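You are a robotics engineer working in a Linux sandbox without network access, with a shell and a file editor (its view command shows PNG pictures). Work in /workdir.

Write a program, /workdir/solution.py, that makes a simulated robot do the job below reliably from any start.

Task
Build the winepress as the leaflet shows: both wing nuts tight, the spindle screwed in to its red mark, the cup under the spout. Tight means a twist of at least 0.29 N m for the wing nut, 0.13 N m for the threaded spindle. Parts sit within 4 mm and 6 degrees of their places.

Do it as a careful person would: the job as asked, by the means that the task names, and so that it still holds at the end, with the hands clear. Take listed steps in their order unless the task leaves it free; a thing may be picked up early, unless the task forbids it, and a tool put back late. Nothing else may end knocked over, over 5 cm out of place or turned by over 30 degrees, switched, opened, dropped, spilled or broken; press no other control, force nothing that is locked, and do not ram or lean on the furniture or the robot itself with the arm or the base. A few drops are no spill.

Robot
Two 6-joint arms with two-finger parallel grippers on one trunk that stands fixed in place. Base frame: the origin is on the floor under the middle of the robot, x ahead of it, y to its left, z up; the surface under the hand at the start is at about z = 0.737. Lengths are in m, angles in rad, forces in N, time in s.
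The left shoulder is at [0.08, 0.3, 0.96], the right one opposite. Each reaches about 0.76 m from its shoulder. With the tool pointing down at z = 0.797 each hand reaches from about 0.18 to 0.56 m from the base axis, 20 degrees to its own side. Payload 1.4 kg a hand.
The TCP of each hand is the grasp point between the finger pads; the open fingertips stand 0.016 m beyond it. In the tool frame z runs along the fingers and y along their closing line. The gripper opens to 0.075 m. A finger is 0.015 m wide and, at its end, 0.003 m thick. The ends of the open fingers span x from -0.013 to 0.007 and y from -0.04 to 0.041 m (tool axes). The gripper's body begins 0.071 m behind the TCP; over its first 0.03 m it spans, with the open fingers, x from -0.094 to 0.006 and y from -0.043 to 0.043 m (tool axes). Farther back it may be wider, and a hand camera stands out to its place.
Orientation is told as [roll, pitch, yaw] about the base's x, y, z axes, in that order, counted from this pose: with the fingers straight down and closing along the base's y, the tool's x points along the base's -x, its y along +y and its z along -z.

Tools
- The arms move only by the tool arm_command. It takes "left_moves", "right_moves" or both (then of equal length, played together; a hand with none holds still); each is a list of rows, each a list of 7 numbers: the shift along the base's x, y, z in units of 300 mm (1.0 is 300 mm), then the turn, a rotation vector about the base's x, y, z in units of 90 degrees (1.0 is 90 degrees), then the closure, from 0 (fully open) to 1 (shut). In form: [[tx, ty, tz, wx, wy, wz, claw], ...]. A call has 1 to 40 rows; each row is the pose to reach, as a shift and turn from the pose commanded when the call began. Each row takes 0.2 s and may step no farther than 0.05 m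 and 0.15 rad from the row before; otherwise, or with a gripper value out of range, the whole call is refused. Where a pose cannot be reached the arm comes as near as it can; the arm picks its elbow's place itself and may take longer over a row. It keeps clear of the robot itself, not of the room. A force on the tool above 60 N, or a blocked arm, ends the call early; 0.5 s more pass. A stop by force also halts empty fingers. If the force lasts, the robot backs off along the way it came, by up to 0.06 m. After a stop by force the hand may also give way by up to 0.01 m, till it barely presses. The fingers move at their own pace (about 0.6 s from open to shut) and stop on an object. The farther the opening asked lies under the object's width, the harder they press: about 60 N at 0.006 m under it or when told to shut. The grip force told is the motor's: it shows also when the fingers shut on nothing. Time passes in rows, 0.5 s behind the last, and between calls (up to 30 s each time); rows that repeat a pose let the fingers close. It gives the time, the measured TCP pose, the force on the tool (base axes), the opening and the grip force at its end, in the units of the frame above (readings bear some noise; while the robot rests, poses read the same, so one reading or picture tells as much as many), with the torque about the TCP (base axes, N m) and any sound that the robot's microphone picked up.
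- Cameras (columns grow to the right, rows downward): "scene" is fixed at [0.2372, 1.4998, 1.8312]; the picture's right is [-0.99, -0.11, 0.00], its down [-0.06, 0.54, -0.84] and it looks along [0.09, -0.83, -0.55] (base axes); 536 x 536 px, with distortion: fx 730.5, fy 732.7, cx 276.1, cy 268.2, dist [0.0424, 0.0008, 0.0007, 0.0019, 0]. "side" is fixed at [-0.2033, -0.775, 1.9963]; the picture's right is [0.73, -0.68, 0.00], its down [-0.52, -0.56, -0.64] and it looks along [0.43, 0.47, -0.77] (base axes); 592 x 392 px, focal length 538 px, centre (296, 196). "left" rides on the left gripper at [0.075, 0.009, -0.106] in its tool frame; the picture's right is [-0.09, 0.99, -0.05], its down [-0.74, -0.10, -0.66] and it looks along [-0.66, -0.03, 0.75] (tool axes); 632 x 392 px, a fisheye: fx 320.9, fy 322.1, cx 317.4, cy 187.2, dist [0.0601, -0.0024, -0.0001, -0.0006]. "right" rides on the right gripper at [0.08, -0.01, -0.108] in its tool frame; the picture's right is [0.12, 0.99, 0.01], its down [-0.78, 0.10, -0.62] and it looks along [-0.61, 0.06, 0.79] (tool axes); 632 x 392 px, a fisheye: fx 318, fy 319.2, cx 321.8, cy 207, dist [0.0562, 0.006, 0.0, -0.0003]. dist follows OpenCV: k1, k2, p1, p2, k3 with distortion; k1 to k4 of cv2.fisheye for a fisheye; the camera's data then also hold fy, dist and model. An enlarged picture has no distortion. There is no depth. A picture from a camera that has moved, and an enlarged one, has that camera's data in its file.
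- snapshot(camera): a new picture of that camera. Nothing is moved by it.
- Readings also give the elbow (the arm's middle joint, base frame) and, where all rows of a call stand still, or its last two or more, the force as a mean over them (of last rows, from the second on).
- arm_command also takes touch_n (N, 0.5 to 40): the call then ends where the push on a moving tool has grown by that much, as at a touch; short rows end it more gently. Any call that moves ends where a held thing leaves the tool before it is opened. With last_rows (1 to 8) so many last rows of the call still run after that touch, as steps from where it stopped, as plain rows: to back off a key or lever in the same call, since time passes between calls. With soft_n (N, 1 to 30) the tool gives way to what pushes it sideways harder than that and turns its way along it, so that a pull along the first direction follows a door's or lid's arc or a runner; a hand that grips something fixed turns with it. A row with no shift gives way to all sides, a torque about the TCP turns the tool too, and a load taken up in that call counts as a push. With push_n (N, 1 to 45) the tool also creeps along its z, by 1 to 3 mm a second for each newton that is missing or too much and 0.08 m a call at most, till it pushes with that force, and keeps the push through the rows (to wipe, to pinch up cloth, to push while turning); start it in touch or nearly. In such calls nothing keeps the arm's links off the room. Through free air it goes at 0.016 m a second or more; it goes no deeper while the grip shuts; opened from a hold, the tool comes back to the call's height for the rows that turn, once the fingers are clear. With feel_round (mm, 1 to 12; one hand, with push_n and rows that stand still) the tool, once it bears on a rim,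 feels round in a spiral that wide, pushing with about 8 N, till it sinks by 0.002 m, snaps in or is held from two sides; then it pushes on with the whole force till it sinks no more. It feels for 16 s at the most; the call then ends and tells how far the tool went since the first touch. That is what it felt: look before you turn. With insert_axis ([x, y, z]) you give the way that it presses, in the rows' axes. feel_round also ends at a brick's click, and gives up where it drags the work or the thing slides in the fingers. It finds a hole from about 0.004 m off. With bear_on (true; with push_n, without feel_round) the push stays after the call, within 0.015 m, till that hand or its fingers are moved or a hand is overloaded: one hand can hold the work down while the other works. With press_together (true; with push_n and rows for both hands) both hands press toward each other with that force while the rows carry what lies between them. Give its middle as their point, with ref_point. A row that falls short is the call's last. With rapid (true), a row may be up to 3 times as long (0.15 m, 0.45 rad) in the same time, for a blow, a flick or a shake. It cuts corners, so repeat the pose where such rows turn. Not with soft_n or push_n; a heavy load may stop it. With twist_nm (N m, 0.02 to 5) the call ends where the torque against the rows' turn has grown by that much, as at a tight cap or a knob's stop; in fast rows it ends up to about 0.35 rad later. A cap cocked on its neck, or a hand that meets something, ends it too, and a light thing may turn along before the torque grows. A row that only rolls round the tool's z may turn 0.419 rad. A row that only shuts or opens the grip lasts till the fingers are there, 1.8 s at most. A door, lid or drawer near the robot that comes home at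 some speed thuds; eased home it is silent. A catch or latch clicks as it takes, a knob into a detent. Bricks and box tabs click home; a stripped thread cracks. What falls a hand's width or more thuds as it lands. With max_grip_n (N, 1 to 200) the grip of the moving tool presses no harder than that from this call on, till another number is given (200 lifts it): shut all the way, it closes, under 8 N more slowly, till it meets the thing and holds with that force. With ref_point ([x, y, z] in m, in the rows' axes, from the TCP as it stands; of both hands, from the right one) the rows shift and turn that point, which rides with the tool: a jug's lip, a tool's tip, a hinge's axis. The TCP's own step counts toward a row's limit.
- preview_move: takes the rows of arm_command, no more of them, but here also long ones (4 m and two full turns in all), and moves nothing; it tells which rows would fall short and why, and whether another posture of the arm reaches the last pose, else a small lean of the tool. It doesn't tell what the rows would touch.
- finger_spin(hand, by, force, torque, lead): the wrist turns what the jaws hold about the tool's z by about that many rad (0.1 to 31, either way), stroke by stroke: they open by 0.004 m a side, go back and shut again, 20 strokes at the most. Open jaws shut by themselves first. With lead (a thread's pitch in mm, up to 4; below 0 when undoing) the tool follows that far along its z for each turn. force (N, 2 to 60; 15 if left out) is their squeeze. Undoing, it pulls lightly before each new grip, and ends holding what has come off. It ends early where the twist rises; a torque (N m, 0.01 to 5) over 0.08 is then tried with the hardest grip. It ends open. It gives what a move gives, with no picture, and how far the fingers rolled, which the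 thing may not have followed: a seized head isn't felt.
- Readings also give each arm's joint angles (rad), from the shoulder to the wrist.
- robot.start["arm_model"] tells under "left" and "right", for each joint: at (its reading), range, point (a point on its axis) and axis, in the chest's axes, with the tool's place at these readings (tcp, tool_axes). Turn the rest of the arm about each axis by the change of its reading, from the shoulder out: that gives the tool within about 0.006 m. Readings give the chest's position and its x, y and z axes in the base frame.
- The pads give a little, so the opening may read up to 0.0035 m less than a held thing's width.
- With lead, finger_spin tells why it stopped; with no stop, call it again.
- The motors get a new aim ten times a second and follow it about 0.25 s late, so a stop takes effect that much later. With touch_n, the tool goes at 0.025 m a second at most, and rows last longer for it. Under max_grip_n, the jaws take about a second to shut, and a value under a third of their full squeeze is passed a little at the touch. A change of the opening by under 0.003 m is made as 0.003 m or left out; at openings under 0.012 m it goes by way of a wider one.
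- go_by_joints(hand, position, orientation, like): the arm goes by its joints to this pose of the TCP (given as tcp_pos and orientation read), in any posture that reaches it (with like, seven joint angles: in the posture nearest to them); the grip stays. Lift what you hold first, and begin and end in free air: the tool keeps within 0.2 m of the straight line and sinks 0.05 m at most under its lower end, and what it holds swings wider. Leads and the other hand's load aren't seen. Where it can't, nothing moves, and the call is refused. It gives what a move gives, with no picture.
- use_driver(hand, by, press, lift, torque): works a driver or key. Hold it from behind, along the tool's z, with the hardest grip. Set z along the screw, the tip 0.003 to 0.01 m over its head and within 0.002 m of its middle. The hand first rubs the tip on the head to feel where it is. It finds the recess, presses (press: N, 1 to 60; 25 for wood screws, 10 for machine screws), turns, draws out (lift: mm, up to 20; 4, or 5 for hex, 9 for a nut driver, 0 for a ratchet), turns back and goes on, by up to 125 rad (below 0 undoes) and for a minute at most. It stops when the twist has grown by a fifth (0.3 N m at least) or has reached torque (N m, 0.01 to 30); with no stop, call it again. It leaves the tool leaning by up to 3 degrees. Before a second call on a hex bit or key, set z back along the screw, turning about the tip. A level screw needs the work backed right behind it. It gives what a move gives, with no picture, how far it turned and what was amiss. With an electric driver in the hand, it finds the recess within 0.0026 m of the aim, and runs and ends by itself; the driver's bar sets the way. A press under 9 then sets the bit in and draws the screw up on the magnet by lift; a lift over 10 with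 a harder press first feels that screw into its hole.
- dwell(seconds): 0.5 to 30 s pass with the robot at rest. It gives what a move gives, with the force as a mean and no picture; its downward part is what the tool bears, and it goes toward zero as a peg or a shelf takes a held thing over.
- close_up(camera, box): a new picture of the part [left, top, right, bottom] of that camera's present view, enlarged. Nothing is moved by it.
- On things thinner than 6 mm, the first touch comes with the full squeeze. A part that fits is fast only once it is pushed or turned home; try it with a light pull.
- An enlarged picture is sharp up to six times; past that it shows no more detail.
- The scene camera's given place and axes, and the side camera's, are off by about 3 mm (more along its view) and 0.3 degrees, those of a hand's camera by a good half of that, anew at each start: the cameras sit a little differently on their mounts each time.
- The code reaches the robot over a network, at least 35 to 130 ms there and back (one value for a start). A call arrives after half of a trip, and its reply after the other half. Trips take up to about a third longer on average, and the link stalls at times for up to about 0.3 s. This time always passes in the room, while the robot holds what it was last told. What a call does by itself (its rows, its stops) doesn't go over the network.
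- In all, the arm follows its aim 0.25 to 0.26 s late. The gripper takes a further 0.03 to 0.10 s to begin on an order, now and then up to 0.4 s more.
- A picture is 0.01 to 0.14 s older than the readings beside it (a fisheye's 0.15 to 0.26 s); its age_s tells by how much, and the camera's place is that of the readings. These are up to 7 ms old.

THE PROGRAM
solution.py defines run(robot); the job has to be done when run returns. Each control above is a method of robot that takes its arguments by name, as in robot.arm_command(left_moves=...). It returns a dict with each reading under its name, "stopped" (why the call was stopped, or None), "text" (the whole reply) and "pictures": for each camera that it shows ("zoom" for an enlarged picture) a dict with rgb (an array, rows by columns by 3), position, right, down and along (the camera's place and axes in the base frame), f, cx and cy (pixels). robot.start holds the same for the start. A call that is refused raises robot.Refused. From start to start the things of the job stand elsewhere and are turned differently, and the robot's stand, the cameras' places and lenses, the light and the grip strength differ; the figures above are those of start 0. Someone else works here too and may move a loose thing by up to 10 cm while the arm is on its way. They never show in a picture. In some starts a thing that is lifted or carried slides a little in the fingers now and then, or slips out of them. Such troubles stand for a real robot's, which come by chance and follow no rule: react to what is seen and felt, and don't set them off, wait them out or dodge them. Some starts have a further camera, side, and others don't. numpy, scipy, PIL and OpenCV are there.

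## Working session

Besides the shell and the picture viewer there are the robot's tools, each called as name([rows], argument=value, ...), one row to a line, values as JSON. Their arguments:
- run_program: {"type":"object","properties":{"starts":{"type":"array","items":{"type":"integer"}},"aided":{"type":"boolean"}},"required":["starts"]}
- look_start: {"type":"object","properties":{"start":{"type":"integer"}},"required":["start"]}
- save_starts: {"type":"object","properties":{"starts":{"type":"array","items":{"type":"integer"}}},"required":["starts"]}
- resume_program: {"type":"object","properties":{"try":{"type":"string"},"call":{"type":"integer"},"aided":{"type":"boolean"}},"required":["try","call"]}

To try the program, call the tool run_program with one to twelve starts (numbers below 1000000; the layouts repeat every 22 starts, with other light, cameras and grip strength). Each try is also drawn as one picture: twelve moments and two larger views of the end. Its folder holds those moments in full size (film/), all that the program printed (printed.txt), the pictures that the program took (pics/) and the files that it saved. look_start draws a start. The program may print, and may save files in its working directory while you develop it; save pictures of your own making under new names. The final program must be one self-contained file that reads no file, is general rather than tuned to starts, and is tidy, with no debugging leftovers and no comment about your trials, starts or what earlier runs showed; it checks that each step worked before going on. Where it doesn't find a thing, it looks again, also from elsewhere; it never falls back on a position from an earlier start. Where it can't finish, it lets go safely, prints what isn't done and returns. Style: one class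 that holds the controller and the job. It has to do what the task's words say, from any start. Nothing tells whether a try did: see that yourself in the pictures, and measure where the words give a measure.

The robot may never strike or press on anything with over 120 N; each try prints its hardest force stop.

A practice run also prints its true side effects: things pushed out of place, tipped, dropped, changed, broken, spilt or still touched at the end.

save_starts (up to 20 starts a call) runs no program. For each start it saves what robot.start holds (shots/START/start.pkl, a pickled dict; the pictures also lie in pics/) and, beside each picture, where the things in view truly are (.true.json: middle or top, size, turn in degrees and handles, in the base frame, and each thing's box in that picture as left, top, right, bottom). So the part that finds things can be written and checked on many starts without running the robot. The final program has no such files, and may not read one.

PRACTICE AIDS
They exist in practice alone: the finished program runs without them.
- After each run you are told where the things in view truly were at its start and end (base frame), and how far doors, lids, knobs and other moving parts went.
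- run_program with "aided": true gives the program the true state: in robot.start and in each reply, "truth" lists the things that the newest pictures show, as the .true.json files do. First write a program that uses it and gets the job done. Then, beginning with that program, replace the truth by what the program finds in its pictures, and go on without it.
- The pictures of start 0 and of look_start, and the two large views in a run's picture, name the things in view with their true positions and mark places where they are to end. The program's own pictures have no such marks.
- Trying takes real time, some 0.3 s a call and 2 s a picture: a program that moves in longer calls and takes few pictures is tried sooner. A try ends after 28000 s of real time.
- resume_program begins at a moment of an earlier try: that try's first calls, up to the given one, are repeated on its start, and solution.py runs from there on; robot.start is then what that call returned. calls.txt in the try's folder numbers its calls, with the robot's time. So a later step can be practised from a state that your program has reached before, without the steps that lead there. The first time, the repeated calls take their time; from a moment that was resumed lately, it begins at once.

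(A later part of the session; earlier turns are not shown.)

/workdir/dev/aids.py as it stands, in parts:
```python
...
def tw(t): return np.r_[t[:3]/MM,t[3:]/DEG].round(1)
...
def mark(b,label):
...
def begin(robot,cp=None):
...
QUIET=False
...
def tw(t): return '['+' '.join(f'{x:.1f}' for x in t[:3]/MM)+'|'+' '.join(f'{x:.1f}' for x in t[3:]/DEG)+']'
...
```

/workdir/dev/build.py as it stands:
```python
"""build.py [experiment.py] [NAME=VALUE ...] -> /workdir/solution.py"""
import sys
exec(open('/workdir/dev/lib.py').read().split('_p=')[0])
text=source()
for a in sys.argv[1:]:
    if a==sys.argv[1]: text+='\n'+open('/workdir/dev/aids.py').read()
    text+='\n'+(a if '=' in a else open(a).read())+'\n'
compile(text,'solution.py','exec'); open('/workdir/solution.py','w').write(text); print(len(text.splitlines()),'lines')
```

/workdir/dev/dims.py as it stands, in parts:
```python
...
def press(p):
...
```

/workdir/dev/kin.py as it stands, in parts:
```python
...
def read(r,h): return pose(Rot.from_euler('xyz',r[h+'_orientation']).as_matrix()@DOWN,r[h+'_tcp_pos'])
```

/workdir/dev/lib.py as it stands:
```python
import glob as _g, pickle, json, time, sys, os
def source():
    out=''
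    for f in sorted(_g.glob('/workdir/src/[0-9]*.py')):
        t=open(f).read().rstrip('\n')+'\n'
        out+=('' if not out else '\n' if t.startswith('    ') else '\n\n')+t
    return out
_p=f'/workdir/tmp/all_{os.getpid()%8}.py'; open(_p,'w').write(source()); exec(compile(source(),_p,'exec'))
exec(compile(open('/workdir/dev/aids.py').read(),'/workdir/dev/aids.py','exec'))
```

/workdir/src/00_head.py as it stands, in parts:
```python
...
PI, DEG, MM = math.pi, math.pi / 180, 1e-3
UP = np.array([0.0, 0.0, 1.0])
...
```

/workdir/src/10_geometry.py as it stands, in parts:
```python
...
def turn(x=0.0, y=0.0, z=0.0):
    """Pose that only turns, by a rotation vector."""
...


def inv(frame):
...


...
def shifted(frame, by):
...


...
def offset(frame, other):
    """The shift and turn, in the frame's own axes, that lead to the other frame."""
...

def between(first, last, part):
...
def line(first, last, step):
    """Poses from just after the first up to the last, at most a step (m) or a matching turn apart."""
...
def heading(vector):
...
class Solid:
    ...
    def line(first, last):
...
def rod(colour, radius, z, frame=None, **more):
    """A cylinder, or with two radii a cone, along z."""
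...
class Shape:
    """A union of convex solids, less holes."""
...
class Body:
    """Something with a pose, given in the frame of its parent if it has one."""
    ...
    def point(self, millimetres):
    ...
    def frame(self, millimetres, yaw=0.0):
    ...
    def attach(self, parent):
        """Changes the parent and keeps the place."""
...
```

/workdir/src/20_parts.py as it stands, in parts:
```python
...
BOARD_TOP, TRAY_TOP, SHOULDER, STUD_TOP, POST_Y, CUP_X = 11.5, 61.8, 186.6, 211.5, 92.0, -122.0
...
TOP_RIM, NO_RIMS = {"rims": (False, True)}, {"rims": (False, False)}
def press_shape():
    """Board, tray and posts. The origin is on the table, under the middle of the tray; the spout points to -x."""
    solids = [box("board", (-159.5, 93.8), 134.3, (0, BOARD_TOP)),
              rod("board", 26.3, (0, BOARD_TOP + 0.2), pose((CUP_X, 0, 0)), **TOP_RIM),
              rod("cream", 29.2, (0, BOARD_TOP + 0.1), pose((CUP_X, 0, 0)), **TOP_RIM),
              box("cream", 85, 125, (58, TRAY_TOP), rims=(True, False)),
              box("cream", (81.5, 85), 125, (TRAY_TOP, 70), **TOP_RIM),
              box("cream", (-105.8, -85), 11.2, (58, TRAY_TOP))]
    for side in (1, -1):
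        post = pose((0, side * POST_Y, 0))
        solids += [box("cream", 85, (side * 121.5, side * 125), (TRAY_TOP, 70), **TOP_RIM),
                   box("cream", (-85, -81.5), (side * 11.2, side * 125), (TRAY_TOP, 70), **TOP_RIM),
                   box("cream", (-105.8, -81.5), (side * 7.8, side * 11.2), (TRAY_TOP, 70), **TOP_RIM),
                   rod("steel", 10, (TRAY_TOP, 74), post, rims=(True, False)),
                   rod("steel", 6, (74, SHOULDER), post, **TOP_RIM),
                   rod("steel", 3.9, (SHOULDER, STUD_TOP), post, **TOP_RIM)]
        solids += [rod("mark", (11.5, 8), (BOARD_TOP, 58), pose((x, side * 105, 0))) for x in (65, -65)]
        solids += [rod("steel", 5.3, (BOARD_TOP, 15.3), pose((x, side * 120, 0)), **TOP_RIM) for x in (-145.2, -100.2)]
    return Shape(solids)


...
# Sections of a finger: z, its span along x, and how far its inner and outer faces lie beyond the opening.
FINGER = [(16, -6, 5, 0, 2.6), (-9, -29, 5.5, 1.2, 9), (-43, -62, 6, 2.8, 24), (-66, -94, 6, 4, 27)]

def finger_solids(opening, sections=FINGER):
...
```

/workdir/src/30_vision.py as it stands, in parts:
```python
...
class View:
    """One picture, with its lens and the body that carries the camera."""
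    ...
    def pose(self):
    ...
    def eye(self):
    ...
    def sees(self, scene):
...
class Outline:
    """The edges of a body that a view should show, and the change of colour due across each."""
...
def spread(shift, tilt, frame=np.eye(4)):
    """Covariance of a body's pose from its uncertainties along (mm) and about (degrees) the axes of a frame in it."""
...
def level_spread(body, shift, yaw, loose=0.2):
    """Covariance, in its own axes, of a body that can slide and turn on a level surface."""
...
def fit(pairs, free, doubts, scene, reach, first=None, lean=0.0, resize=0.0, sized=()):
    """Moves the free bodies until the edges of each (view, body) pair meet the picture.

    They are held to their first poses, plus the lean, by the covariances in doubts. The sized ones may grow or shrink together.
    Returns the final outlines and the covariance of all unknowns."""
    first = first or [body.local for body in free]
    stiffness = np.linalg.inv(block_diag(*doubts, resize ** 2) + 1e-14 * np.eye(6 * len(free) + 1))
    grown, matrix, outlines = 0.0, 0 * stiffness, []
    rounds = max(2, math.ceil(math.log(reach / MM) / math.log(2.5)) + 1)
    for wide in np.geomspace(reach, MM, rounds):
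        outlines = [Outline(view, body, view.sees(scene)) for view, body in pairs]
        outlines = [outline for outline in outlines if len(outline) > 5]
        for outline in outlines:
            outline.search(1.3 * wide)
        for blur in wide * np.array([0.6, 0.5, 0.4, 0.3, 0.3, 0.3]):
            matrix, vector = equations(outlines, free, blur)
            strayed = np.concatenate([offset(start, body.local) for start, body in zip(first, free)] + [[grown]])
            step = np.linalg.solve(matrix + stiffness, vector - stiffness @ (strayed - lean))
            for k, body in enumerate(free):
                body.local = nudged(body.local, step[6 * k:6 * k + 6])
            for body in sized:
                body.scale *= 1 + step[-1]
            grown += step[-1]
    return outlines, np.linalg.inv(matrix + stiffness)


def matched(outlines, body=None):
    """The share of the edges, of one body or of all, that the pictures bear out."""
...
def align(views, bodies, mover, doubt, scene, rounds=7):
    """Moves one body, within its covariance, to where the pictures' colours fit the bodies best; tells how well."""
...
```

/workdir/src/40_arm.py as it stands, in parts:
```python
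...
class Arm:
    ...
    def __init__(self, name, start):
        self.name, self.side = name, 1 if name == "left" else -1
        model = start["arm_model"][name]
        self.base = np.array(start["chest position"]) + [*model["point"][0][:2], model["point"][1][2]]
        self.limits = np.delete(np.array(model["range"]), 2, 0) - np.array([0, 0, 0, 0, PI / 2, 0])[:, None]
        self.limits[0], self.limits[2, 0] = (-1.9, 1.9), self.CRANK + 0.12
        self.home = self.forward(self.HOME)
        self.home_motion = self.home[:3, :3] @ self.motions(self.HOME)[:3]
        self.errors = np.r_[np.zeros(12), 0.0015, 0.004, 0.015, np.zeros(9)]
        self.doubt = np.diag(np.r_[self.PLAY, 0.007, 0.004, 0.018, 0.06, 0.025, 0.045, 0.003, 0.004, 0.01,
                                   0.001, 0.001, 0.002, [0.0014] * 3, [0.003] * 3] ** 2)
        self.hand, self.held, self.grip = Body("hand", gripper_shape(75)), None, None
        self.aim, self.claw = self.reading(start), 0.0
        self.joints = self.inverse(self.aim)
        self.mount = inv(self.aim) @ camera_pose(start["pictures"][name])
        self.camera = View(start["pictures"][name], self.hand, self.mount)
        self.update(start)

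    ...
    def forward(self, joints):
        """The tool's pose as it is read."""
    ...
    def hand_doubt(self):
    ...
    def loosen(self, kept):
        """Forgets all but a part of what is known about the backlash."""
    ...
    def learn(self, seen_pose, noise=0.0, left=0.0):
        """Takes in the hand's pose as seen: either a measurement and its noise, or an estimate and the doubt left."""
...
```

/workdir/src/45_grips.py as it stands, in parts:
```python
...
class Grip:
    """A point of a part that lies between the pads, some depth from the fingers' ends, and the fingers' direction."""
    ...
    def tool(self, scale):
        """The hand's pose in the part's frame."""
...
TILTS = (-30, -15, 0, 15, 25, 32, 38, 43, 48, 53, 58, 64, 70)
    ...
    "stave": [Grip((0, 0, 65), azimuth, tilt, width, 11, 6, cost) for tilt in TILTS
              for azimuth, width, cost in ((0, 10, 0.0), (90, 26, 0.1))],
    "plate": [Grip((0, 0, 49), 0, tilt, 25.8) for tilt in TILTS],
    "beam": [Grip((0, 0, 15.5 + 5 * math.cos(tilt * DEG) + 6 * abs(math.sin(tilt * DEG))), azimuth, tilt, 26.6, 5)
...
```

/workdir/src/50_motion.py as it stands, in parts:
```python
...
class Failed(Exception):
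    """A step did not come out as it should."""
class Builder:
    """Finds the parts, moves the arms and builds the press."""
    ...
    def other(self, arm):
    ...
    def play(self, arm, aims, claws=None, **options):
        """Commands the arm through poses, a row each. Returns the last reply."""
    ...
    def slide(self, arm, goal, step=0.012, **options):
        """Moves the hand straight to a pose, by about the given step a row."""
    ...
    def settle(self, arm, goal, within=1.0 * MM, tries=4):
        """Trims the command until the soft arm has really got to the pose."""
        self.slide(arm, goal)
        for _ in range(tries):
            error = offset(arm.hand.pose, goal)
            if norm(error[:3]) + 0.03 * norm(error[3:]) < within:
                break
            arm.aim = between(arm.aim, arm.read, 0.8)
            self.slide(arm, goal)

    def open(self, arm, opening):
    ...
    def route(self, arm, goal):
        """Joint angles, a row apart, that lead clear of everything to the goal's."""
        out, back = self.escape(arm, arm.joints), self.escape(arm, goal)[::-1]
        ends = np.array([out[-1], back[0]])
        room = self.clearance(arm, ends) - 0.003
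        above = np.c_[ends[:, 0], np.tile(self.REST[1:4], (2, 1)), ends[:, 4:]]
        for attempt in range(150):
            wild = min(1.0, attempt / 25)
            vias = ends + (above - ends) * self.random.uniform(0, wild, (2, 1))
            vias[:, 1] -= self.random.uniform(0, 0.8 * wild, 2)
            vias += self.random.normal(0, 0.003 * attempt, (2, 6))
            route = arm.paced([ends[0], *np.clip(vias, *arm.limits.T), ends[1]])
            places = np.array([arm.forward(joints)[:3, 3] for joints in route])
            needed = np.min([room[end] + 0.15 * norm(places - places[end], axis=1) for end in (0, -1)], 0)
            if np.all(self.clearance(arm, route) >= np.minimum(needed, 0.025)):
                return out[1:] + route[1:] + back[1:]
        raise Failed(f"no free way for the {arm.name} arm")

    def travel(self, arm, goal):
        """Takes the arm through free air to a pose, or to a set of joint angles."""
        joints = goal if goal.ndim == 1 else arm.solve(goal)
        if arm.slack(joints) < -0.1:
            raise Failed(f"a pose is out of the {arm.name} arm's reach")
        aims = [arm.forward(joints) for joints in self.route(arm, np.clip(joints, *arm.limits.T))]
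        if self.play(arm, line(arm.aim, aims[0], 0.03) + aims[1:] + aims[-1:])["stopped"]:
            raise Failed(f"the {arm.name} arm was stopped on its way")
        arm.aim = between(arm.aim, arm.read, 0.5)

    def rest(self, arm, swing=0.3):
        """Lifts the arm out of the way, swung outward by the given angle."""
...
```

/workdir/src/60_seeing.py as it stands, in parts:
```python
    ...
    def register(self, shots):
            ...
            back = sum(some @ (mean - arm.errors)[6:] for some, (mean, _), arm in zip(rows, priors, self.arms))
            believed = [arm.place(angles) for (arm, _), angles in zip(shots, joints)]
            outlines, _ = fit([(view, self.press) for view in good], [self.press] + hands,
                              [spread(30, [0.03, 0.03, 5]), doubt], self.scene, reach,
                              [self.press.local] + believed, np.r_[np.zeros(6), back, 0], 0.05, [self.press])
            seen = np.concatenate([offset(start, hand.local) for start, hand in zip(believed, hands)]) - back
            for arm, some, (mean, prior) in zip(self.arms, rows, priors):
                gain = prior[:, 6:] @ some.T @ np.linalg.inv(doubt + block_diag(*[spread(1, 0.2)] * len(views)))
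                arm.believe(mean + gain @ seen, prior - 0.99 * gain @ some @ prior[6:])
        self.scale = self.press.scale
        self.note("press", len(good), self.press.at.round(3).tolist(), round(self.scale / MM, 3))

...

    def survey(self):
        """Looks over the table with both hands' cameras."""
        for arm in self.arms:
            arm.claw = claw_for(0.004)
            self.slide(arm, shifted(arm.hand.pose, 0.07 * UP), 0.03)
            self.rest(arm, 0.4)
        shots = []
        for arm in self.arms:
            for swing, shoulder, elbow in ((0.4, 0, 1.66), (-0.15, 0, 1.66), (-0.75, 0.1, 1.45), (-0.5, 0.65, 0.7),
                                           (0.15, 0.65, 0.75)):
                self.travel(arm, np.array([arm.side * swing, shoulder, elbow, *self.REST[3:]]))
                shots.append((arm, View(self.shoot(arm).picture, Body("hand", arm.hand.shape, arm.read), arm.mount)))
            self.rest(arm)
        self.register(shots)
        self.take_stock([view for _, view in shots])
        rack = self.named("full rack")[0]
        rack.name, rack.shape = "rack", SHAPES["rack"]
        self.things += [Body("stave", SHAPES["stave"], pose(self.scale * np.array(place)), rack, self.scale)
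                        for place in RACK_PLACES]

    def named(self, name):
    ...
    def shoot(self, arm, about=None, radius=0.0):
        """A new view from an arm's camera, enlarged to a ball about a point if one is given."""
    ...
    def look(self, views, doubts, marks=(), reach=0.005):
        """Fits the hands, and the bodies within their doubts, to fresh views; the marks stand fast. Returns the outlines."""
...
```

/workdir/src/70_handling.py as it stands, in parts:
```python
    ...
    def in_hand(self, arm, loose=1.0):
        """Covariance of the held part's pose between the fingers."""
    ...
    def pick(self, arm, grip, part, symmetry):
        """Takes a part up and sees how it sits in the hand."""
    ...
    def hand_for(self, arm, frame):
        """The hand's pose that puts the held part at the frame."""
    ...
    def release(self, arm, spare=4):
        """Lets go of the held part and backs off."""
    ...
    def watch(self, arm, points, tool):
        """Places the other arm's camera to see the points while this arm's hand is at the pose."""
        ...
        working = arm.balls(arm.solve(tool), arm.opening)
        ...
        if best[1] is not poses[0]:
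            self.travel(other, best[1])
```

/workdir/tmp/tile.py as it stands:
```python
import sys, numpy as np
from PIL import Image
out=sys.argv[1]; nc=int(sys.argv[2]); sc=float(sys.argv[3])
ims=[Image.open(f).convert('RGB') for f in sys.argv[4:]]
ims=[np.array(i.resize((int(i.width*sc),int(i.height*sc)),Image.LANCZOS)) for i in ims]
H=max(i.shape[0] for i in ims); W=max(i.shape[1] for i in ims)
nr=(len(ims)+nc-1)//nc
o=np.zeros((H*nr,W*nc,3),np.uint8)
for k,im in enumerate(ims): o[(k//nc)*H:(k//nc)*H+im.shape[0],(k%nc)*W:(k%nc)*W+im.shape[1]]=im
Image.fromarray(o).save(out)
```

View /workdir/tmp/m1.png

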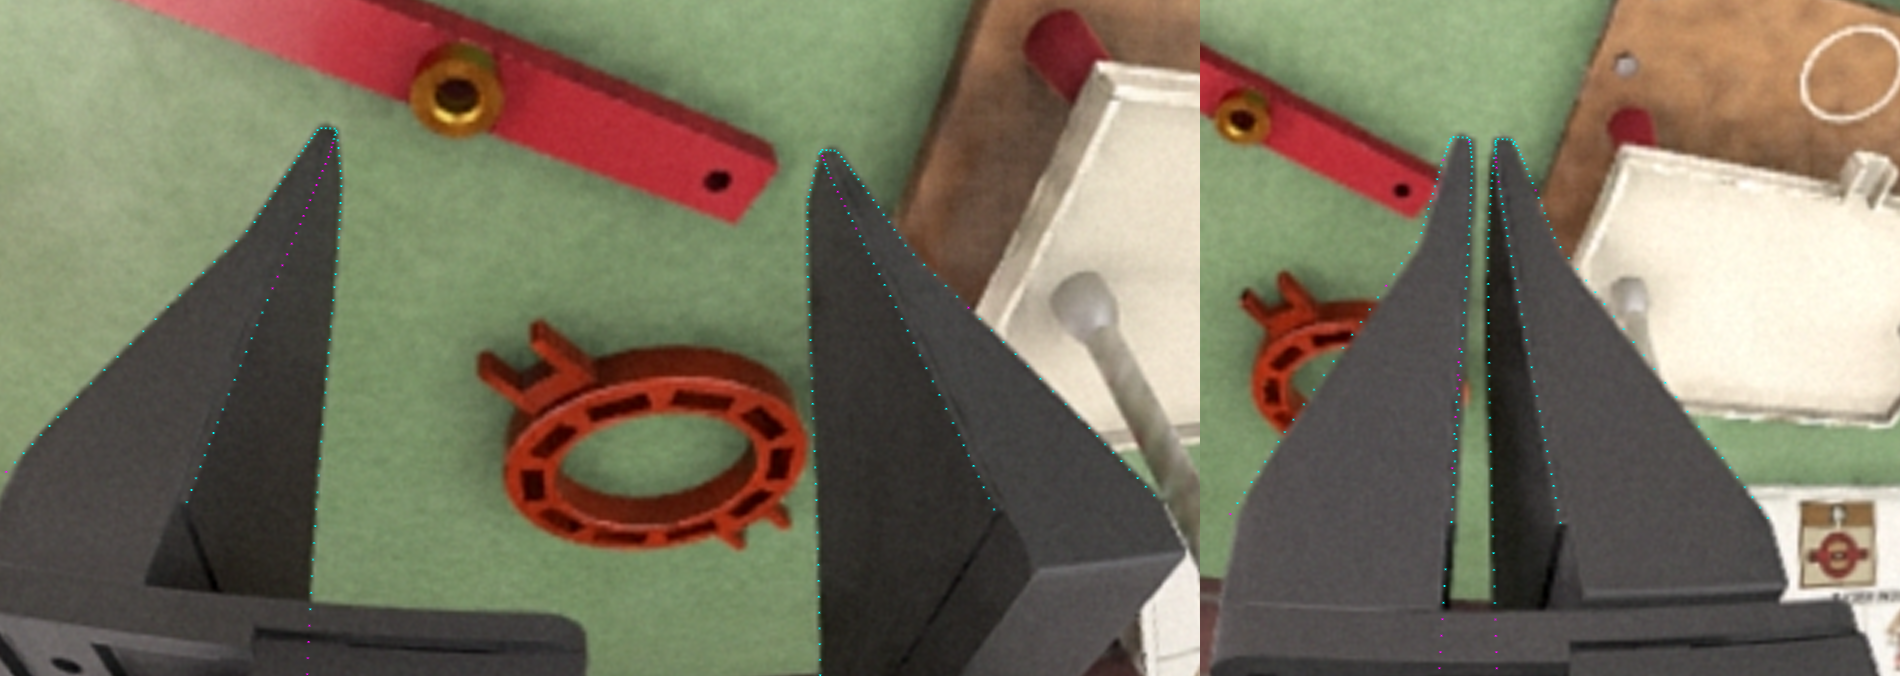

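```bash
cd /workdir && cat > dev/ed.py <<'E'
def rep(f,*pairs):
    f='/workdir/'+f; s=open(f).read()
    for a,b in zip(pairs[::2],pairs[1::2]):
        assert s.count(a)==1,(s.count(a),a); s=s.replace(a,b)
    open(f,'w').write(s)
def func(f,name,text):
    """replace a def (any indent) by text"""
    import re
    f='/workdir/'+f; L=open(f).read().split('\n'); i=[k for k,l in enumerate(L) if re.match(r'\s*def '+name+r'\(',l)]; assert len(i)==1,name; i=i[0]
    ind=len(L[i])-len(L[i].lstrip()); j=i+1
    while j<len(L) and (not L[j].strip() or len(L[j])-len(L[j].lstrip())>ind): j+=1
    while not L[j-1].strip(): j-=1
    open(f,'w').write('\n'.join(L[:i]+(text.strip('\n').split('\n') if text else [])+L[j+(not text):]))
E
python3 - <<'E'
exec(open('/workdir/dev/ed.py').read())
rep('src/20_parts.py','FINGER = [(16, -6, 5, 0, 2.6), (-9, -29, 5.5, 1.2, 9), (-43, -62, 6, 2.8, 24), (-66, -94, 6, 4, 27)]',
'FINGER = [(16, -5, 4.9, 0, 2.9), (-9, -28, 5.2, 0.6, 7.1), (-42, -57.5, 5.6, 2.7, 20.2), (-54, -80, 5.8, 3.4, 24.8),\n          (-66, -94, 6, 4, 26)]')
rep('src/40_arm.py','[0.0014] * 3, [0.003] * 3]','[0.001] * 3, [0.003] * 3]')
rep('src/60_seeing.py','0.99 * gain','0.985 * gain',
'''            self.rest(arm)
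        self.register''','''            self.rest(arm)
            self.true_mount(arm, [view for owner, view in shots if owner is arm])
        self.register''',
'''    def survey(self):''','''    def true_mount(self, arm, views):
        """Corrects the camera's place on the hand by where it shows the fingers, open at the start and shut in the views."""
        fingers, start = Body("fingers"), self.robot.start
        pictures = [(start["pictures"][arm.name], start[arm.name + "_width"])] + [(view.picture, arm.opening) for view in views]
        pairs = [(View(picture, Body("camera"), arm.mount), Body("jaws", Shape(finger_solids(opening / MM)), parent=fingers))
                 for picture, opening in pictures]
        fit(pairs, [fingers], [spread(2, 0.1)], [], 0.005)
        arm.mount = inv(fingers.local) @ arm.mount
        for view in views + [arm.camera]:
            view.mount = arm.mount

    def survey(self):''')
rep('src/30_vision.py','outlines = [Outline(view, body, view.sees(scene)) for view, body in pairs]','outlines = [Outline(view, body, view.sees(scene + [body] * (body not in scene))) for view, body in pairs]')
rep('src/50_motion.py','''            error = offset(arm.hand.pose, goal)
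''','''            point = np.eye(4) if arm.held is None else arm.held.local
            error = offset(arm.hand.pose @ point, goal @ point)
            self.note("   settle", tw(error))
''','return out[1:] + route[1:] + back[1:]','return out[1:] + route[1:], back[1:]',
'''lead clear of everything to the goal's."""''','''lead clear of everything to the goal's: as far as free air goes, and the rest."""''',
'''        aims = [arm.forward(joints) for joints in self.route(arm, np.clip(joints, *arm.limits.T))]
        if self.play(arm, line(arm.aim, aims[0], 0.03) + aims[1:] + aims[-1:])["stopped"]:
            raise Failed(f"the {arm.name} arm was stopped on its way")
        arm.aim = between(arm.aim, arm.read, 0.5)
''','''        for leg in filter(None, self.route(arm, np.clip(joints, *arm.limits.T))):
            aims = [arm.forward(joints) for joints in leg]
            if self.play(arm, line(arm.aim, aims[0], 0.03) + aims[1:] + aims[-1:])["stopped"]:
                raise Failed(f"the {arm.name} arm was stopped on its way")
            self.note("   leg", tw(offset(arm.read, arm.aim)))
            arm.aim = between(arm.aim, arm.read, 0.6)
''')
rep('src/45_grips.py','''((0, 10, 0.0), (90, 26, 0.1))],''','''((0, 10, 0.0), (90, 26, 0.1))]
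             + [Grip((-7, 0, 66), 0, tilt, 10, 7, 6, 0.4) for tilt in TILTS[6:]],''')
E
cat > dev/xs.py <<'E'
def foot_step(b):
    P=b.press; foot=b.named('foot ring')[0]
    arm,grip,part,sym,goal=b.plan([foot],P.frame((0,0,TRAY_TOP),PI/2),0.16)
    b.pick(arm,grip,part,sym)
    top=shifted(goal,0.165*UP)
    b.watch(arm,P.point([(0,POST_Y,STUD_TOP),(0,-POST_Y,STUD_TOP),(0,0,60)]),b.hand_for(arm,top))
    b.travel(arm,b.hand_for(arm,top))
    b.look([b.shoot(arm),b.shoot(b.other(arm),top[:3,3],0.13)],{foot:b.in_hand(arm,0.5)},[P])
    for h in (0.165,0.11,0.025):
        g=shifted(goal,h*UP); b.settle(arm,b.hand_for(arm,g),2*MM,1)
    b.look([b.shoot(arm),b.shoot(b.other(arm),g[:3,3],0.13)],{foot:b.in_hand(arm,0.3)},[P])
    b.settle(arm,b.hand_for(arm,g),0.7*MM)
    b.slide(arm,b.hand_for(arm,shifted(goal,-0.006*UP)),0.005)
    b.release(arm)
    b.look([b.shoot(arm),b.shoot(b.other(arm),g[:3,3],0.13)],{foot:spread(2,2)},[P]); print('err',tw(offset(goal,foot.pose)))
    mark(b,'foot')
def slots_of(b):
    foot=b.named('foot ring')[0]; L=[pose(f[:3,3]*b.scale,f[:3,:3]) for f in map(slot_frame,range(10))]
    return foot,sorted(L,key=lambda f:-(foot.pose@f)[0,3])
def stave_above(b,slot):
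    P=b.press; foot=b.named('foot ring')[0]
    plan=b.plan([s for s in b.named('stave') if s.parent is not None and s.parent.name=='rack'],foot.pose@slot,0.02)
    if not plan: print('no plan'); return None,None,None
    arm,grip,part,sym,goal=plan; print(arm.name,grip.at,grip.azimuth,grip.tilt); slot=inv(foot.pose)@goal
    mouth=lambda h: foot.pose@slot@pose((14*b.scale+h*MM)*UP)
    b.watch(arm,np.array([mouth(0)[:3,3],mouth(25)[:3,3]]),goal@grip.tool(b.scale))
    b.pick(arm,grip,part,sym)
    b.travel(arm,b.hand_for(arm,mouth(12)))
    def see(loose,reach):
        b.look([b.shoot(arm,mouth(25)[:3,3],0.065),b.shoot(b.other(arm),mouth(20)[:3,3],0.07)],{part:b.in_hand(arm,loose),foot:level_spread(foot,0.5,0.3,0.05)},[P],reach)
    see(0.5,0.006)
    return arm,mouth,see
E
cat > dev/x1.py <<'E'
def run(robot):
    global QUIET
    b=begin(robot); b.survey(); mark(b,'surveyed'); note=Builder.note; Builder.note=lambda *a,**k:0; foot_step(b); Builder.note=note
    foot,L=slots_of(b); b.rest(b.arms[1])
    arm,mouth,see=stave_above(b,L[6]); part=arm.held
    for k in range(3):
        b.settle(arm,b.hand_for(arm,mouth(3)),0.4*MM); see(0.2,0.003); print('err',tw(offset(mouth(0),part.pose)))
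    b.mouth=mouth(0); mark(b,'above')
    r=b.play(arm,[arm.aim]*10,push_n=8,feel_round=3,insert_axis=[0,0,-1]); print(r['text'][:900]); print('err',tw(offset(mouth(0),part.pose)))
    see(0.5,0.004); print('err',tw(offset(mouth(0),part.pose)))
    b.play(arm,[arm.aim]*2); print('err',tw(offset(mouth(0),part.pose)))
E
python3 dev/build.py dev/xs.py dev/x1.py
```

```text
1517 lines
```

run_program(starts=[13])

```text
start 13: the program ran to its end; ended at 149 s after 103 calls; force stops 0; side effects: winepress stave9 is still touched; picture: runs/012_start13/film.png
truly, at the start (base frame, m): slotted foot ring middle [0.658, -0.249, 0.75], turned 41.0 degrees; beech stave middle [0.344, 0.292, 0.783], turned -180.0 degrees; beech stave middle [0.344, 0.248, 0.783], turned -180.0 degrees; beech stave middle [0.344, 0.204, 0.783], turned -180.0 degrees; beech stave middle [0.345, 0.161, 0.783], turned -180.0 degrees; beech stave middle [0.345, 0.117, 0.783], turned -180.0 degrees; beech stave middle [0.402, 0.292, 0.783], turned -180.0 degrees; beech stave middle [0.402, 0.248, 0.783], turned -180.0 degrees; beech stave middle [0.403, 0.205, 0.783], turned -180.0 degrees; beech stave middle [0.403, 0.161, 0.783], turned -3.0 degrees; beech stave middle [0.403, 0.117, 0.783], turned -180.0 degrees; grooved top ring middle [0.592, 0.184, 0.749], turned -30.0 degrees; pressing plate middle [0.546, 0.364, 0.77], turned 73.0 degrees; cross beam middle [0.459, -0.326, 0.753], turned -115.0 degrees; juice cup middle [0.3, -0.005, 0.762], turned -94.0 degrees; wing nut middle [0.313, -0.228, 0.748], turned -15.0 degrees
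truly, at the end (base frame, m): slotted foot ring middle [0.51, -0.043, 0.81], turned 87.0 degrees; beech stave middle [0.344, 0.291, 0.783], turned -180.0 degrees; beech stave middle [0.345, 0.248, 0.783], turned -180.0 degrees; beech stave middle [0.345, 0.204, 0.783], turned -180.0 degrees; beech stave middle [0.345, 0.16, 0.783], turned -180.0 degrees; beech stave middle [0.346, 0.117, 0.783], turned -180.0 degrees; beech stave middle [0.403, 0.292, 0.783], turned -180.0 degrees; beech stave middle [0.403, 0.248, 0.783], turned -180.0 degrees; beech stave middle [0.403, 0.204, 0.783], turned -180.0 degrees; beech stave middle [0.403, 0.161, 0.783], turned -2.0 degrees; beech stave middle [0.491, -0.094, 0.841], turned 159.0 degrees; grooved top ring middle [0.592, 0.184, 0.749], turned -30.0 degrees; pressing plate middle [0.546, 0.364, 0.77], turned 73.0 degrees; cross beam middle [0.459, -0.326, 0.753], turned -115.0 degrees; juice cup middle [0.3, -0.005, 0.762], turned -94.0 degrees; wing nut middle [0.313, -0.228, 0.748], turned -15.0 degrees
[-0.7 -0.2 0.2|-0.0 -1.2 0.8]
in hand [1.9 -0.3 -2.0|-0.6 -1.2 -0.5]
   leg [3.0 1.0 -0.1|-0.7 0.4 0.4]
   leg [-1.0 -1.0 0.2|-0.2 -0.6 -0.2]
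  look78 l[-1.0 2.3 3.5|0.1 -0.2 -0.6] stav 0.65[-1.2 0.2 0.4|0.1 1.7 0.1] foot 0.45[-1.1 -0.3 0.1|-0.0 0.1 -0.4] pres 0.53
   settle [1.3 0.7 4.3|0.1 -1.1 0.3]
   settle [1.0 0.6 2.2|-0.1 0.1 -0.0]
   settle [-0.1 -0.7 1.1|-0.1 0.2 -0.1]
   settle [-1.7 0.9 -1.2|0.0 0.5 -0.0]
  look85 l[1.4 -1.6 1.3|0.5 0.0 -0.0] stav 0.64[-0.2 0.0 0.1|-0.0 0.1 -0.1] foot 0.51[0.1 0.7 0.1|-0.0 0.0 -0.6] pres 0.53
err [3.2 -0.9 2.4|-0.2 -0.3 0.1]
   settle [-2.3 -0.1 -1.6|0.2 0.4 -0.1]
   settle [-1.7 1.0 -1.6|0.1 0.3 0.1]
   settle [0.7 -0.3 0.8|-0.1 -0.0 0.2]
   settle [1.0 -0.3 0.9|-0.1 -0.2 0.2]
  look92 l[0.0 0.5 0.7|0.1 -0.1 0.0] stav 0.63[-0.2 0.0 0.5|0.0 -0.0 -0.1] foot 0.53[0.0 0.0 0.1|-0.0 0.0 -0.0] pres 0.53
err [1.4 0.6 4.4|0.0 -0.1 -0.1]
   settle [-0.8 0.1 -1.3|-0.1 0.1 0.2]
   settle [1.3 0.0 0.3|-0.2 -0.2 0.2]
   settle [0.8 -0.8 0.1|-0.2 -0.2 0.2]
   settle [1.4 -1.3 1.1|-0.3 -0.3 0.1]
  look99 l[-0.3 0.2 0.5|0.0 -0.1 -0.1] stav 0.67[-0.7 0.0 0.0|-0.0 0.3 -0.1] foot 0.52[-0.0 0.0 0.1|-0.0 0.0 -0.0] pres 0.55
err [-1.0 1.3 1.9|0.1 0.4 -0.1]
## above: call 99 t=138.2
  [100 stopped: stopped in row 10 (left hand): it sank and bears again, or is held from two sides; the commanded pose is now the measured one]
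clock: 147.7
left_tcp_pos: [0.48, -0.1128, 0.8958]
left_orientation: [-0.101, -0.986, -0.271]
left_wrist_force: [-1.0, -0.3, 5.1]
left_mean force: [-3.71, 1.78, 7.03]
left_ft_torque: [0.14, 0.15, -0.02]
left_width: 0.0087
left_grasp_force: 52.5
left_joint angles: [0.86, 0.698, 0.0, 1.497, 0.009, 1.958, 0.339]
left_elbow: [0.184, 0.156, 1.162]
right_tcp_pos: [0.3762, -0.2773, 0.9484]
right_orientation: [0.051, -0.937, 1.009]
right_wrist_force: [-0.1, -0.2, 0.9]
right_mean force: [-0.24, 0.45, 0.45]
right_ft_torque: [-0.02, 0.0, -0.01]
right_width: 0.0302
right_grasp_force: 0.1
right_joint angles: [-0.267, -0.031, 0.0, 2.128, 0.744, 0.668, -1.155]
right_elbow: [0.0709, -0.3029, 1.224]
left joints allow a turn about the tool's z of: [2.443, -1.745]
the left tool went since the first touch: [-0.0001, -0.0003, -0.0113]
chest position: [-0.0001, 0.0001, 0.9601]
chest axes: [[1.0, 0.0, 0.0002],
err [1.8 1.1 -14.7|-0.3 -0.9 0.6]
  look102 l[-1.8 -1.3 -0.0|0.3 -0.3 0.0] stav 0.62[-1.5 0.1 0.3|0.0 0.9 -0.2] foot 0.53[-0.4 -0.7 0.0|-0.1 0.0 0.4] pres 0.54
err [0.5 -0.1 -13.1|-0.5 -0.3 -0.3]
err [0.6 -0.0 -13.1|-0.5 -0.4 -0.2]
```

```bash
cd /workdir && cd runs/012_start13 && grep -v settle printed.txt | head -24 | cut -c1-200 | tail -15; python3 ../../tmp/tile.py ../../tmp/m1.png 1 1 look99.jpg look102.jpg
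```

```text
   leg [0.5 0.9 0.6|0.3 -0.1 0.8]
   leg [-1.7 -0.5 -0.4|0.5 -0.2 0.5]
   leg [0.1 -1.7 1.1|-0.0 0.1 -0.4]
   leg [0.5 2.1 -0.2|-0.5 0.1 -0.5]
   leg [0.3 -0.2 -1.9|-0.2 0.0 -0.2]
press 10 [0.511, -0.042, 0.734] 0.981
leaflet 1.17; full rack 1.4; foot ring 1.38; top ring 1.52; beam 1.54; plate 1.24; block 1.49; cup 1.23; wing nut 1.43; wing nut 0.97; spindle 1.14 0.77; ## surveyed: call 26 t=32.9
  look30 r[0.8 -4.8 1.7|0.5 -0.3 0.1] foot 0.59[-3.0 -3.8 0.0|-0.0 0.1 -0.8] pres 0.57
  look32 r[0.7 -0.5 0.5|-0.1 -0.1 -0.0] foot 0.58[-0.4 0.1 -0.1|0.0 -0.0 -0.0] pres 0.51
  look39 r[0.0 0.0 0.0|0.0 0.0 0.0] foot 0.56[0.1 0.8 1.0|-0.0 0.1 0.1]
  look44 l[0.8 2.0 0.3|0.3 -0.1 0.5] foot 0.50[-0.5 0.6 0.3|-0.0 -0.1 0.5] pres 0.40
  look50 l[-0.8 0.7 1.2|0.1 0.0 0.2] foot 0.36[0.9 0.0 -0.3|0.1 -0.0 0.6] pres 0.34
  look60 l[-0.2 0.1 0.3|0.0 -0.0 0.0] foot 0.32[0.3 -1.4 -1.2|0.6 0.6 0.1] pres 0.34
err [0.9 -0.7 -2.3|0.9 0.5 0.3]
## foot: call 60 t=94.7
```

View /workdir/tmp/m1.png

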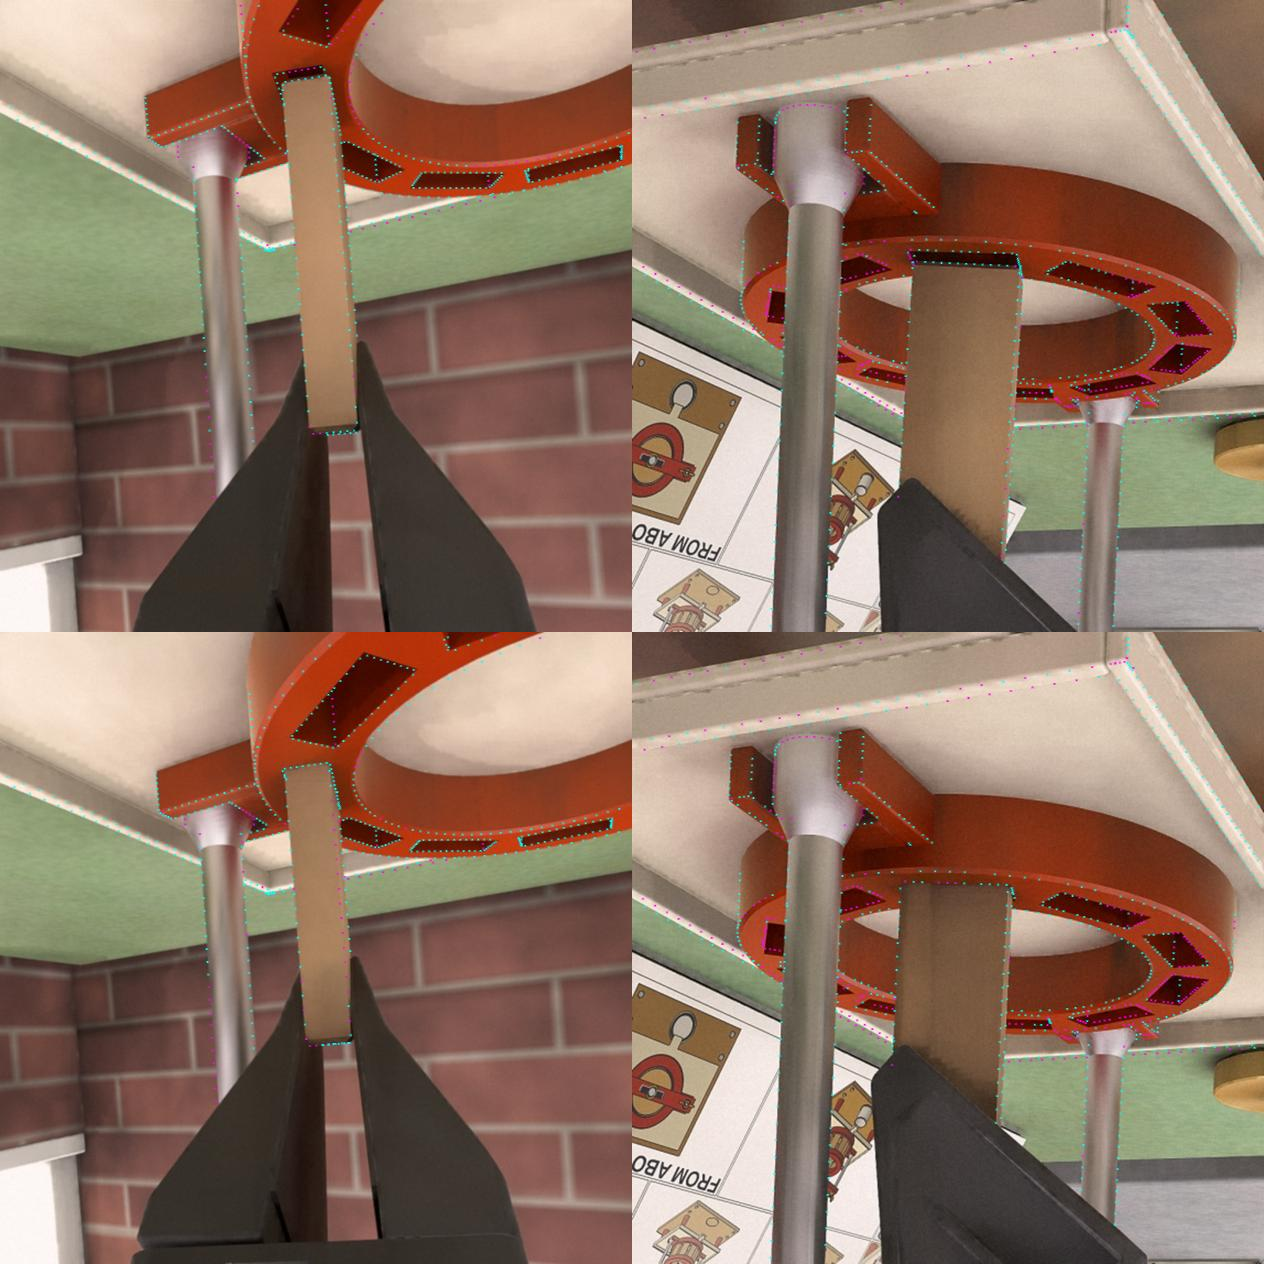

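```bash
cd /workdir && python3 - <<'E'
exec(open('/workdir/dev/ed.py').read())
rep('src/20_parts.py','''                   rod("steel", 6, (74, SHOULDER), post, **TOP_RIM),''','''                   rod("steel", (10, 6), (74, 84), post, **NO_RIMS),
                   rod("steel", 6, (84, SHOULDER), post, **TOP_RIM),''')
rep('src/70_handling.py','''            self.travel(other, best[1])
''','''            self.travel(other, best[1])
            self.get_bearings(other)
''')
s=open('src/60_seeing.py').read()+'''
    def get_bearings(self, arm):
        """Finds anew where the hand is, from a full view of the press."""
        view, wide = self.shoot(arm), arm.hand_doubt() + spread(3, 0.7)
        align([view], [self.press], arm.hand, wide, self.scene, 6)
        outlines, left = fit([(view, self.press)], [arm.hand], [wide], self.scene, 0.006)
        if matched(outlines) > 0.35:
            arm.learn(arm.hand.local, left[:6, :6])
        arm.loosen(1.0)
'''
open('src/60_seeing.py','w').write(s)
E
cat > dev/x3.py <<'E'
def run(robot):
    global QUIET
    b=begin(robot,('012',99)); Builder.note=lambda *a,**k:0; QUIET=True
    arm=b.arms[0]; part=arm.held; M=b.mouth; foot=b.named('foot ring')[0]; rel=inv(foot.pose)@M
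    def see():
        M=foot.pose@rel; b.look([b.shoot(arm,M[:3,3]+.02*UP,0.065),b.shoot(b.other(arm),M[:3,3]+.02*UP,0.07)],{part:b.in_hand(arm,.5),foot:level_spread(foot,0.5,0.3,0.3)},[b.press],0.004)
    E=lambda: tw(offset(foot.pose@rel,part.pose))
    for d in ((2,0,0),(-2,0,0),(0,2,0),(0,-2,0),(1.5,1.5,2),(-1.5,-1.5,-2),(0,0,4),(3,-3,0)):
        b.settle(arm,b.hand_for(arm,foot.pose@rel@pose((d[0]*MM,d[1]*MM,3*MM))@turn(z=d[2]*DEG)),0.7*MM,2); see(); e0=E(); t=b.robot.last['clock']; l0=part.local
        r=b.play(arm,[arm.aim]*10,push_n=8,feel_round=4,insert_axis=[0,0,-1]); t=r['clock']-t
        see(); print(d,e0,'->',E(),f'{t:.0f}s slip',tw(offset(l0,part.local)))
        b.slide(arm,shifted(arm.hand.pose,0.021*UP),0.006); see()
E
python3 dev/build.py dev/xs.py dev/x3.py
```

```text
1529 lines
```

resume_program(try="012_start13", call=99)

```text
start 13: the program ran to its end; ended at 325 s after 87 calls; force stops 0; side effects: winepress stave9 is still touched; picture: runs/013_start13/film.png
truly, at the start (base frame, m): slotted foot ring middle [0.658, -0.249, 0.75], turned 41.0 degrees; beech stave middle [0.344, 0.292, 0.783], turned -180.0 degrees; beech stave middle [0.344, 0.248, 0.783], turned -180.0 degrees; beech stave middle [0.344, 0.204, 0.783], turned -180.0 degrees; beech stave middle [0.345, 0.161, 0.783], turned -180.0 degrees; beech stave middle [0.345, 0.117, 0.783], turned -180.0 degrees; beech stave middle [0.402, 0.292, 0.783], turned -180.0 degrees; beech stave middle [0.402, 0.248, 0.783], turned -180.0 degrees; beech stave middle [0.403, 0.205, 0.783], turned -180.0 degrees; beech stave middle [0.403, 0.161, 0.783], turned -3.0 degrees; beech stave middle [0.403, 0.117, 0.783], turned -180.0 degrees; grooved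 top ring middle [0.592, 0.184, 0.749], turned -30.0 degrees; pressing plate middle [0.546, 0.364, 0.77], turned 73.0 degrees; cross beam middle [0.459, -0.326, 0.753], turned -115.0 degrees; juice cup middle [0.3, -0.005, 0.762], turned -94.0 degrees; wing nut middle [0.313, -0.228, 0.748], turned -15.0 degrees
truly, at the end (base frame, m): slotted foot ring middle [0.509, -0.042, 0.812], turned 88.0 degrees; beech stave middle [0.344, 0.291, 0.783], turned -180.0 degrees; beech stave middle [0.345, 0.248, 0.783], turned -180.0 degrees; beech stave middle [0.345, 0.204, 0.783], turned -180.0 degrees; beech stave middle [0.345, 0.16, 0.783], turned -180.0 degrees; beech stave middle [0.346, 0.117, 0.783], turned -180.0 degrees; beech stave middle [0.403, 0.292, 0.783], turned -180.0 degrees; beech stave middle [0.403, 0.248, 0.783], turned -180.0 degrees; beech stave middle [0.403, 0.204, 0.783], turned -180.0 degrees; beech stave middle [0.403, 0.161, 0.783], turned -2.0 degrees; beech stave middle [0.488, -0.093, 0.842], turned 161.0 degrees; grooved top ring middle [0.592, 0.184, 0.749], turned -30.0 degrees; pressing plate middle [0.546, 0.364, 0.77], turned 73.0 degrees; cross beam middle [0.459, -0.326, 0.753], turned -115.0 degrees; juice cup middle [0.3, -0.005, 0.762], turned -94.0 degrees; wing nut middle [0.313, -0.228, 0.748], turned -15.0 degrees
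  [105 stopped: stopped in row 10 (left hand): it sank and bears again, or is held from two sides; the commanded pose is now the measured one]
(2, 0, 0) [3.1 1.1 5.8|-0.3 -0.1 -0.2] -> [0.5 0.1 -12.9|-0.9 -0.8 -0.0] 13s slip [-0.9 0.1 0.1|0.0 0.8 -0.1]
(-2, 0, 0) [-0.3 0.9 4.9|-0.3 -0.2 0.1] -> [0.5 -0.0 -13.3|-1.7 -0.6 0.9] 19s slip [-4.2 -0.2 0.4|-0.1 3.3 0.2]
(0, 2, 0) [-0.4 0.3 -5.8|-0.8 1.0 0.3] -> [0.6 -0.3 -13.2|-2.6 -1.0 0.7] 19s slip [-2.9 -0.1 0.2|-0.0 2.0 0.2]
(0, -2, 0) [-0.4 0.2 -8.1|-0.2 1.0 0.8] -> [-0.0 0.0 -13.6|0.5 -0.2 1.6] 19s slip [-2.5 -0.1 0.7|-0.1 1.6 -0.1]
(1.5, 1.5, 2) [-0.4 0.2 -11.1|0.5 1.1 1.6] -> [0.4 0.4 -14.7|-0.1 -0.3 2.3] 18s slip [-2.3 0.3 -0.1|0.1 1.2 -0.7]
(-1.5, -1.5, -2) [-0.4 0.3 -2.8|-0.1 -1.6 -0.3] -> [0.1 0.2 -13.3|1.5 -1.1 0.9] 19s slip [-1.7 -0.2 -0.0|-0.0 1.2 0.9]
(0, 0, 4) [-0.4 0.4 -4.5|-0.2 -0.7 3.0] -> [0.4 0.6 -13.7|0.7 -0.0 3.6] 19s slip [-1.6 0.1 0.4|-0.1 1.3 -0.4]
(3, -3, 0) [-0.8 0.8 -5.8|0.5 0.9 0.7] -> [0.4 0.4 -13.9|1.1 -1.5 2.3] 19s slip [-1.1 -0.4 0.2|-0.3 0.5 -0.2]
```

```bash
cd /workdir && cat > dev/x3.py <<'E'
def run(robot):
    global QUIET
    b=begin(robot,('012',60)); Builder.note=lambda *a,**k:0; QUIET=True
    foot,L=slots_of(b); foot.local=b.press.frame((0,0,TRAY_TOP),heading((inv(b.press.pose)@foot.pose)[:3,0]))
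    for k,d in zip((0,1,2,5,6,7,8,9),((0,0,0),(0,0,0),(0,0,0),(2,0,0),(0,2,0),(-1.5,-1.5,0),(1,1,4),(-3,0,0))):
        try: got=stave_above(b,L[k])
        except Failed as e: print(k,e); break
        if not got: continue
        arm,mouth,see=got; part=arm.held; E=lambda: tw(offset(mouth(0),part.pose))
        b.settle(arm,b.hand_for(arm,mouth(2)@pose((d[0]*MM,d[1]*MM,0))@turn(z=d[2]*DEG)),0.7*MM,3); see(.2,.003); print(d,E())
        b.slide(arm,shifted(arm.hand.pose,-0.018*UP),0.003); see(.5,.004); print(' slid',E(),arm.force)
        t=b.robot.last['clock']
        if offset(mouth(0),part.pose)[2]>-0.003: r=b.play(arm,[arm.aim]*10,push_n=8,feel_round=4,insert_axis=[0,0,-1])
        else: r=b.play(arm,[arm.aim]*8,push_n=8,insert_axis=[0,0,-1])
        see(.5,.004); print(' pushed',E(),round(r['clock']-t),[v for k,v in r.items() if 'since' in k],arm.force)
        b.release(arm); part.attach(foot)
        b.look([b.shoot(arm),b.shoot(b.other(arm),part.middle,0.07)],{part:spread(1,2),foot:level_spread(foot,0.5,0.3,0.05)},[b.press]); print(' free',E()); mark(b,'stave')
E
python3 dev/build.py dev/xs.py dev/x3.py
```

```text
1534 lines
```

resume_program(try="012_start13", call=60)

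```text
start 13: the program ran to its end; ended at 107 s after 12 calls; force stops 0; side effects: none; picture: runs/014_start13/film.png
truly, at the start (base frame, m): slotted foot ring middle [0.658, -0.249, 0.75], turned 41.0 degrees; beech stave middle [0.344, 0.292, 0.783], turned -180.0 degrees; beech stave middle [0.344, 0.248, 0.783], turned -180.0 degrees; beech stave middle [0.344, 0.204, 0.783], turned -180.0 degrees; beech stave middle [0.345, 0.161, 0.783], turned -180.0 degrees; beech stave middle [0.345, 0.117, 0.783], turned -180.0 degrees; beech stave middle [0.402, 0.292, 0.783], turned -180.0 degrees; beech stave middle [0.402, 0.248, 0.783], turned -180.0 degrees; beech stave middle [0.403, 0.205, 0.783], turned -180.0 degrees; beech stave middle [0.403, 0.161, 0.783], turned -3.0 degrees; beech stave middle [0.403, 0.117, 0.783], turned -180.0 degrees; grooved top ring middle [0.592, 0.184, 0.749], turned -30.0 degrees; pressing plate middle [0.546, 0.364, 0.77], turned 73.0 degrees; cross beam middle [0.459, -0.326, 0.753], turned -115.0 degrees; juice cup middle [0.3, -0.005, 0.762], turned -94.0 degrees; wing nut middle [0.313, -0.228, 0.748], turned -15.0 degrees
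truly, at the end (base frame, m): slotted foot ring middle [0.51, -0.043, 0.81], turned 87.0 degrees; beech stave middle [0.344, 0.292, 0.783], turned -180.0 degrees; beech stave middle [0.344, 0.248, 0.783], turned -180.0 degrees; beech stave middle [0.344, 0.204, 0.783], turned -180.0 degrees; beech stave middle [0.345, 0.161, 0.783], turned -180.0 degrees; beech stave middle [0.345, 0.117, 0.783], turned -180.0 degrees; beech stave middle [0.402, 0.292, 0.783], turned -180.0 degrees; beech stave middle [0.402, 0.248, 0.783], turned -180.0 degrees; beech stave middle [0.403, 0.205, 0.783], turned -180.0 degrees; beech stave middle [0.403, 0.161, 0.783], turned -3.0 degrees; beech stave middle [0.403, 0.117, 0.783], turned -180.0 degrees; grooved top ring middle [0.592, 0.184, 0.749], turned -30.0 degrees; pressing plate middle [0.546, 0.364, 0.77], turned 73.0 degrees; cross beam middle [0.459, -0.326, 0.753], turned -115.0 degrees; juice cup middle [0.3, -0.005, 0.762], turned -94.0 degrees; wing nut middle [0.313, -0.228, 0.748], turned -15.0 degrees
right [ 0  0 65] 90 48
0 the stave is not properly between the fingers
```

```bash
cd /workdir && cd runs/014_start13 && ls . film | tr '\n' ' '; python3 ../../tmp/tile.py ../../tmp/m1.png 2 1.3 look*.jpg
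```

```text
.: calls.txt film film.png look64.jpg look67.jpg pics printed.txt solution.py  film: 00_0s.png 01_7s.png 02_18s.png 03_23s.png 04_53s.png 05_58s.png 06_71s.png 07_77s.png 08_89s.png 09_95s.png 10_107s.png 11_107s.png 
```

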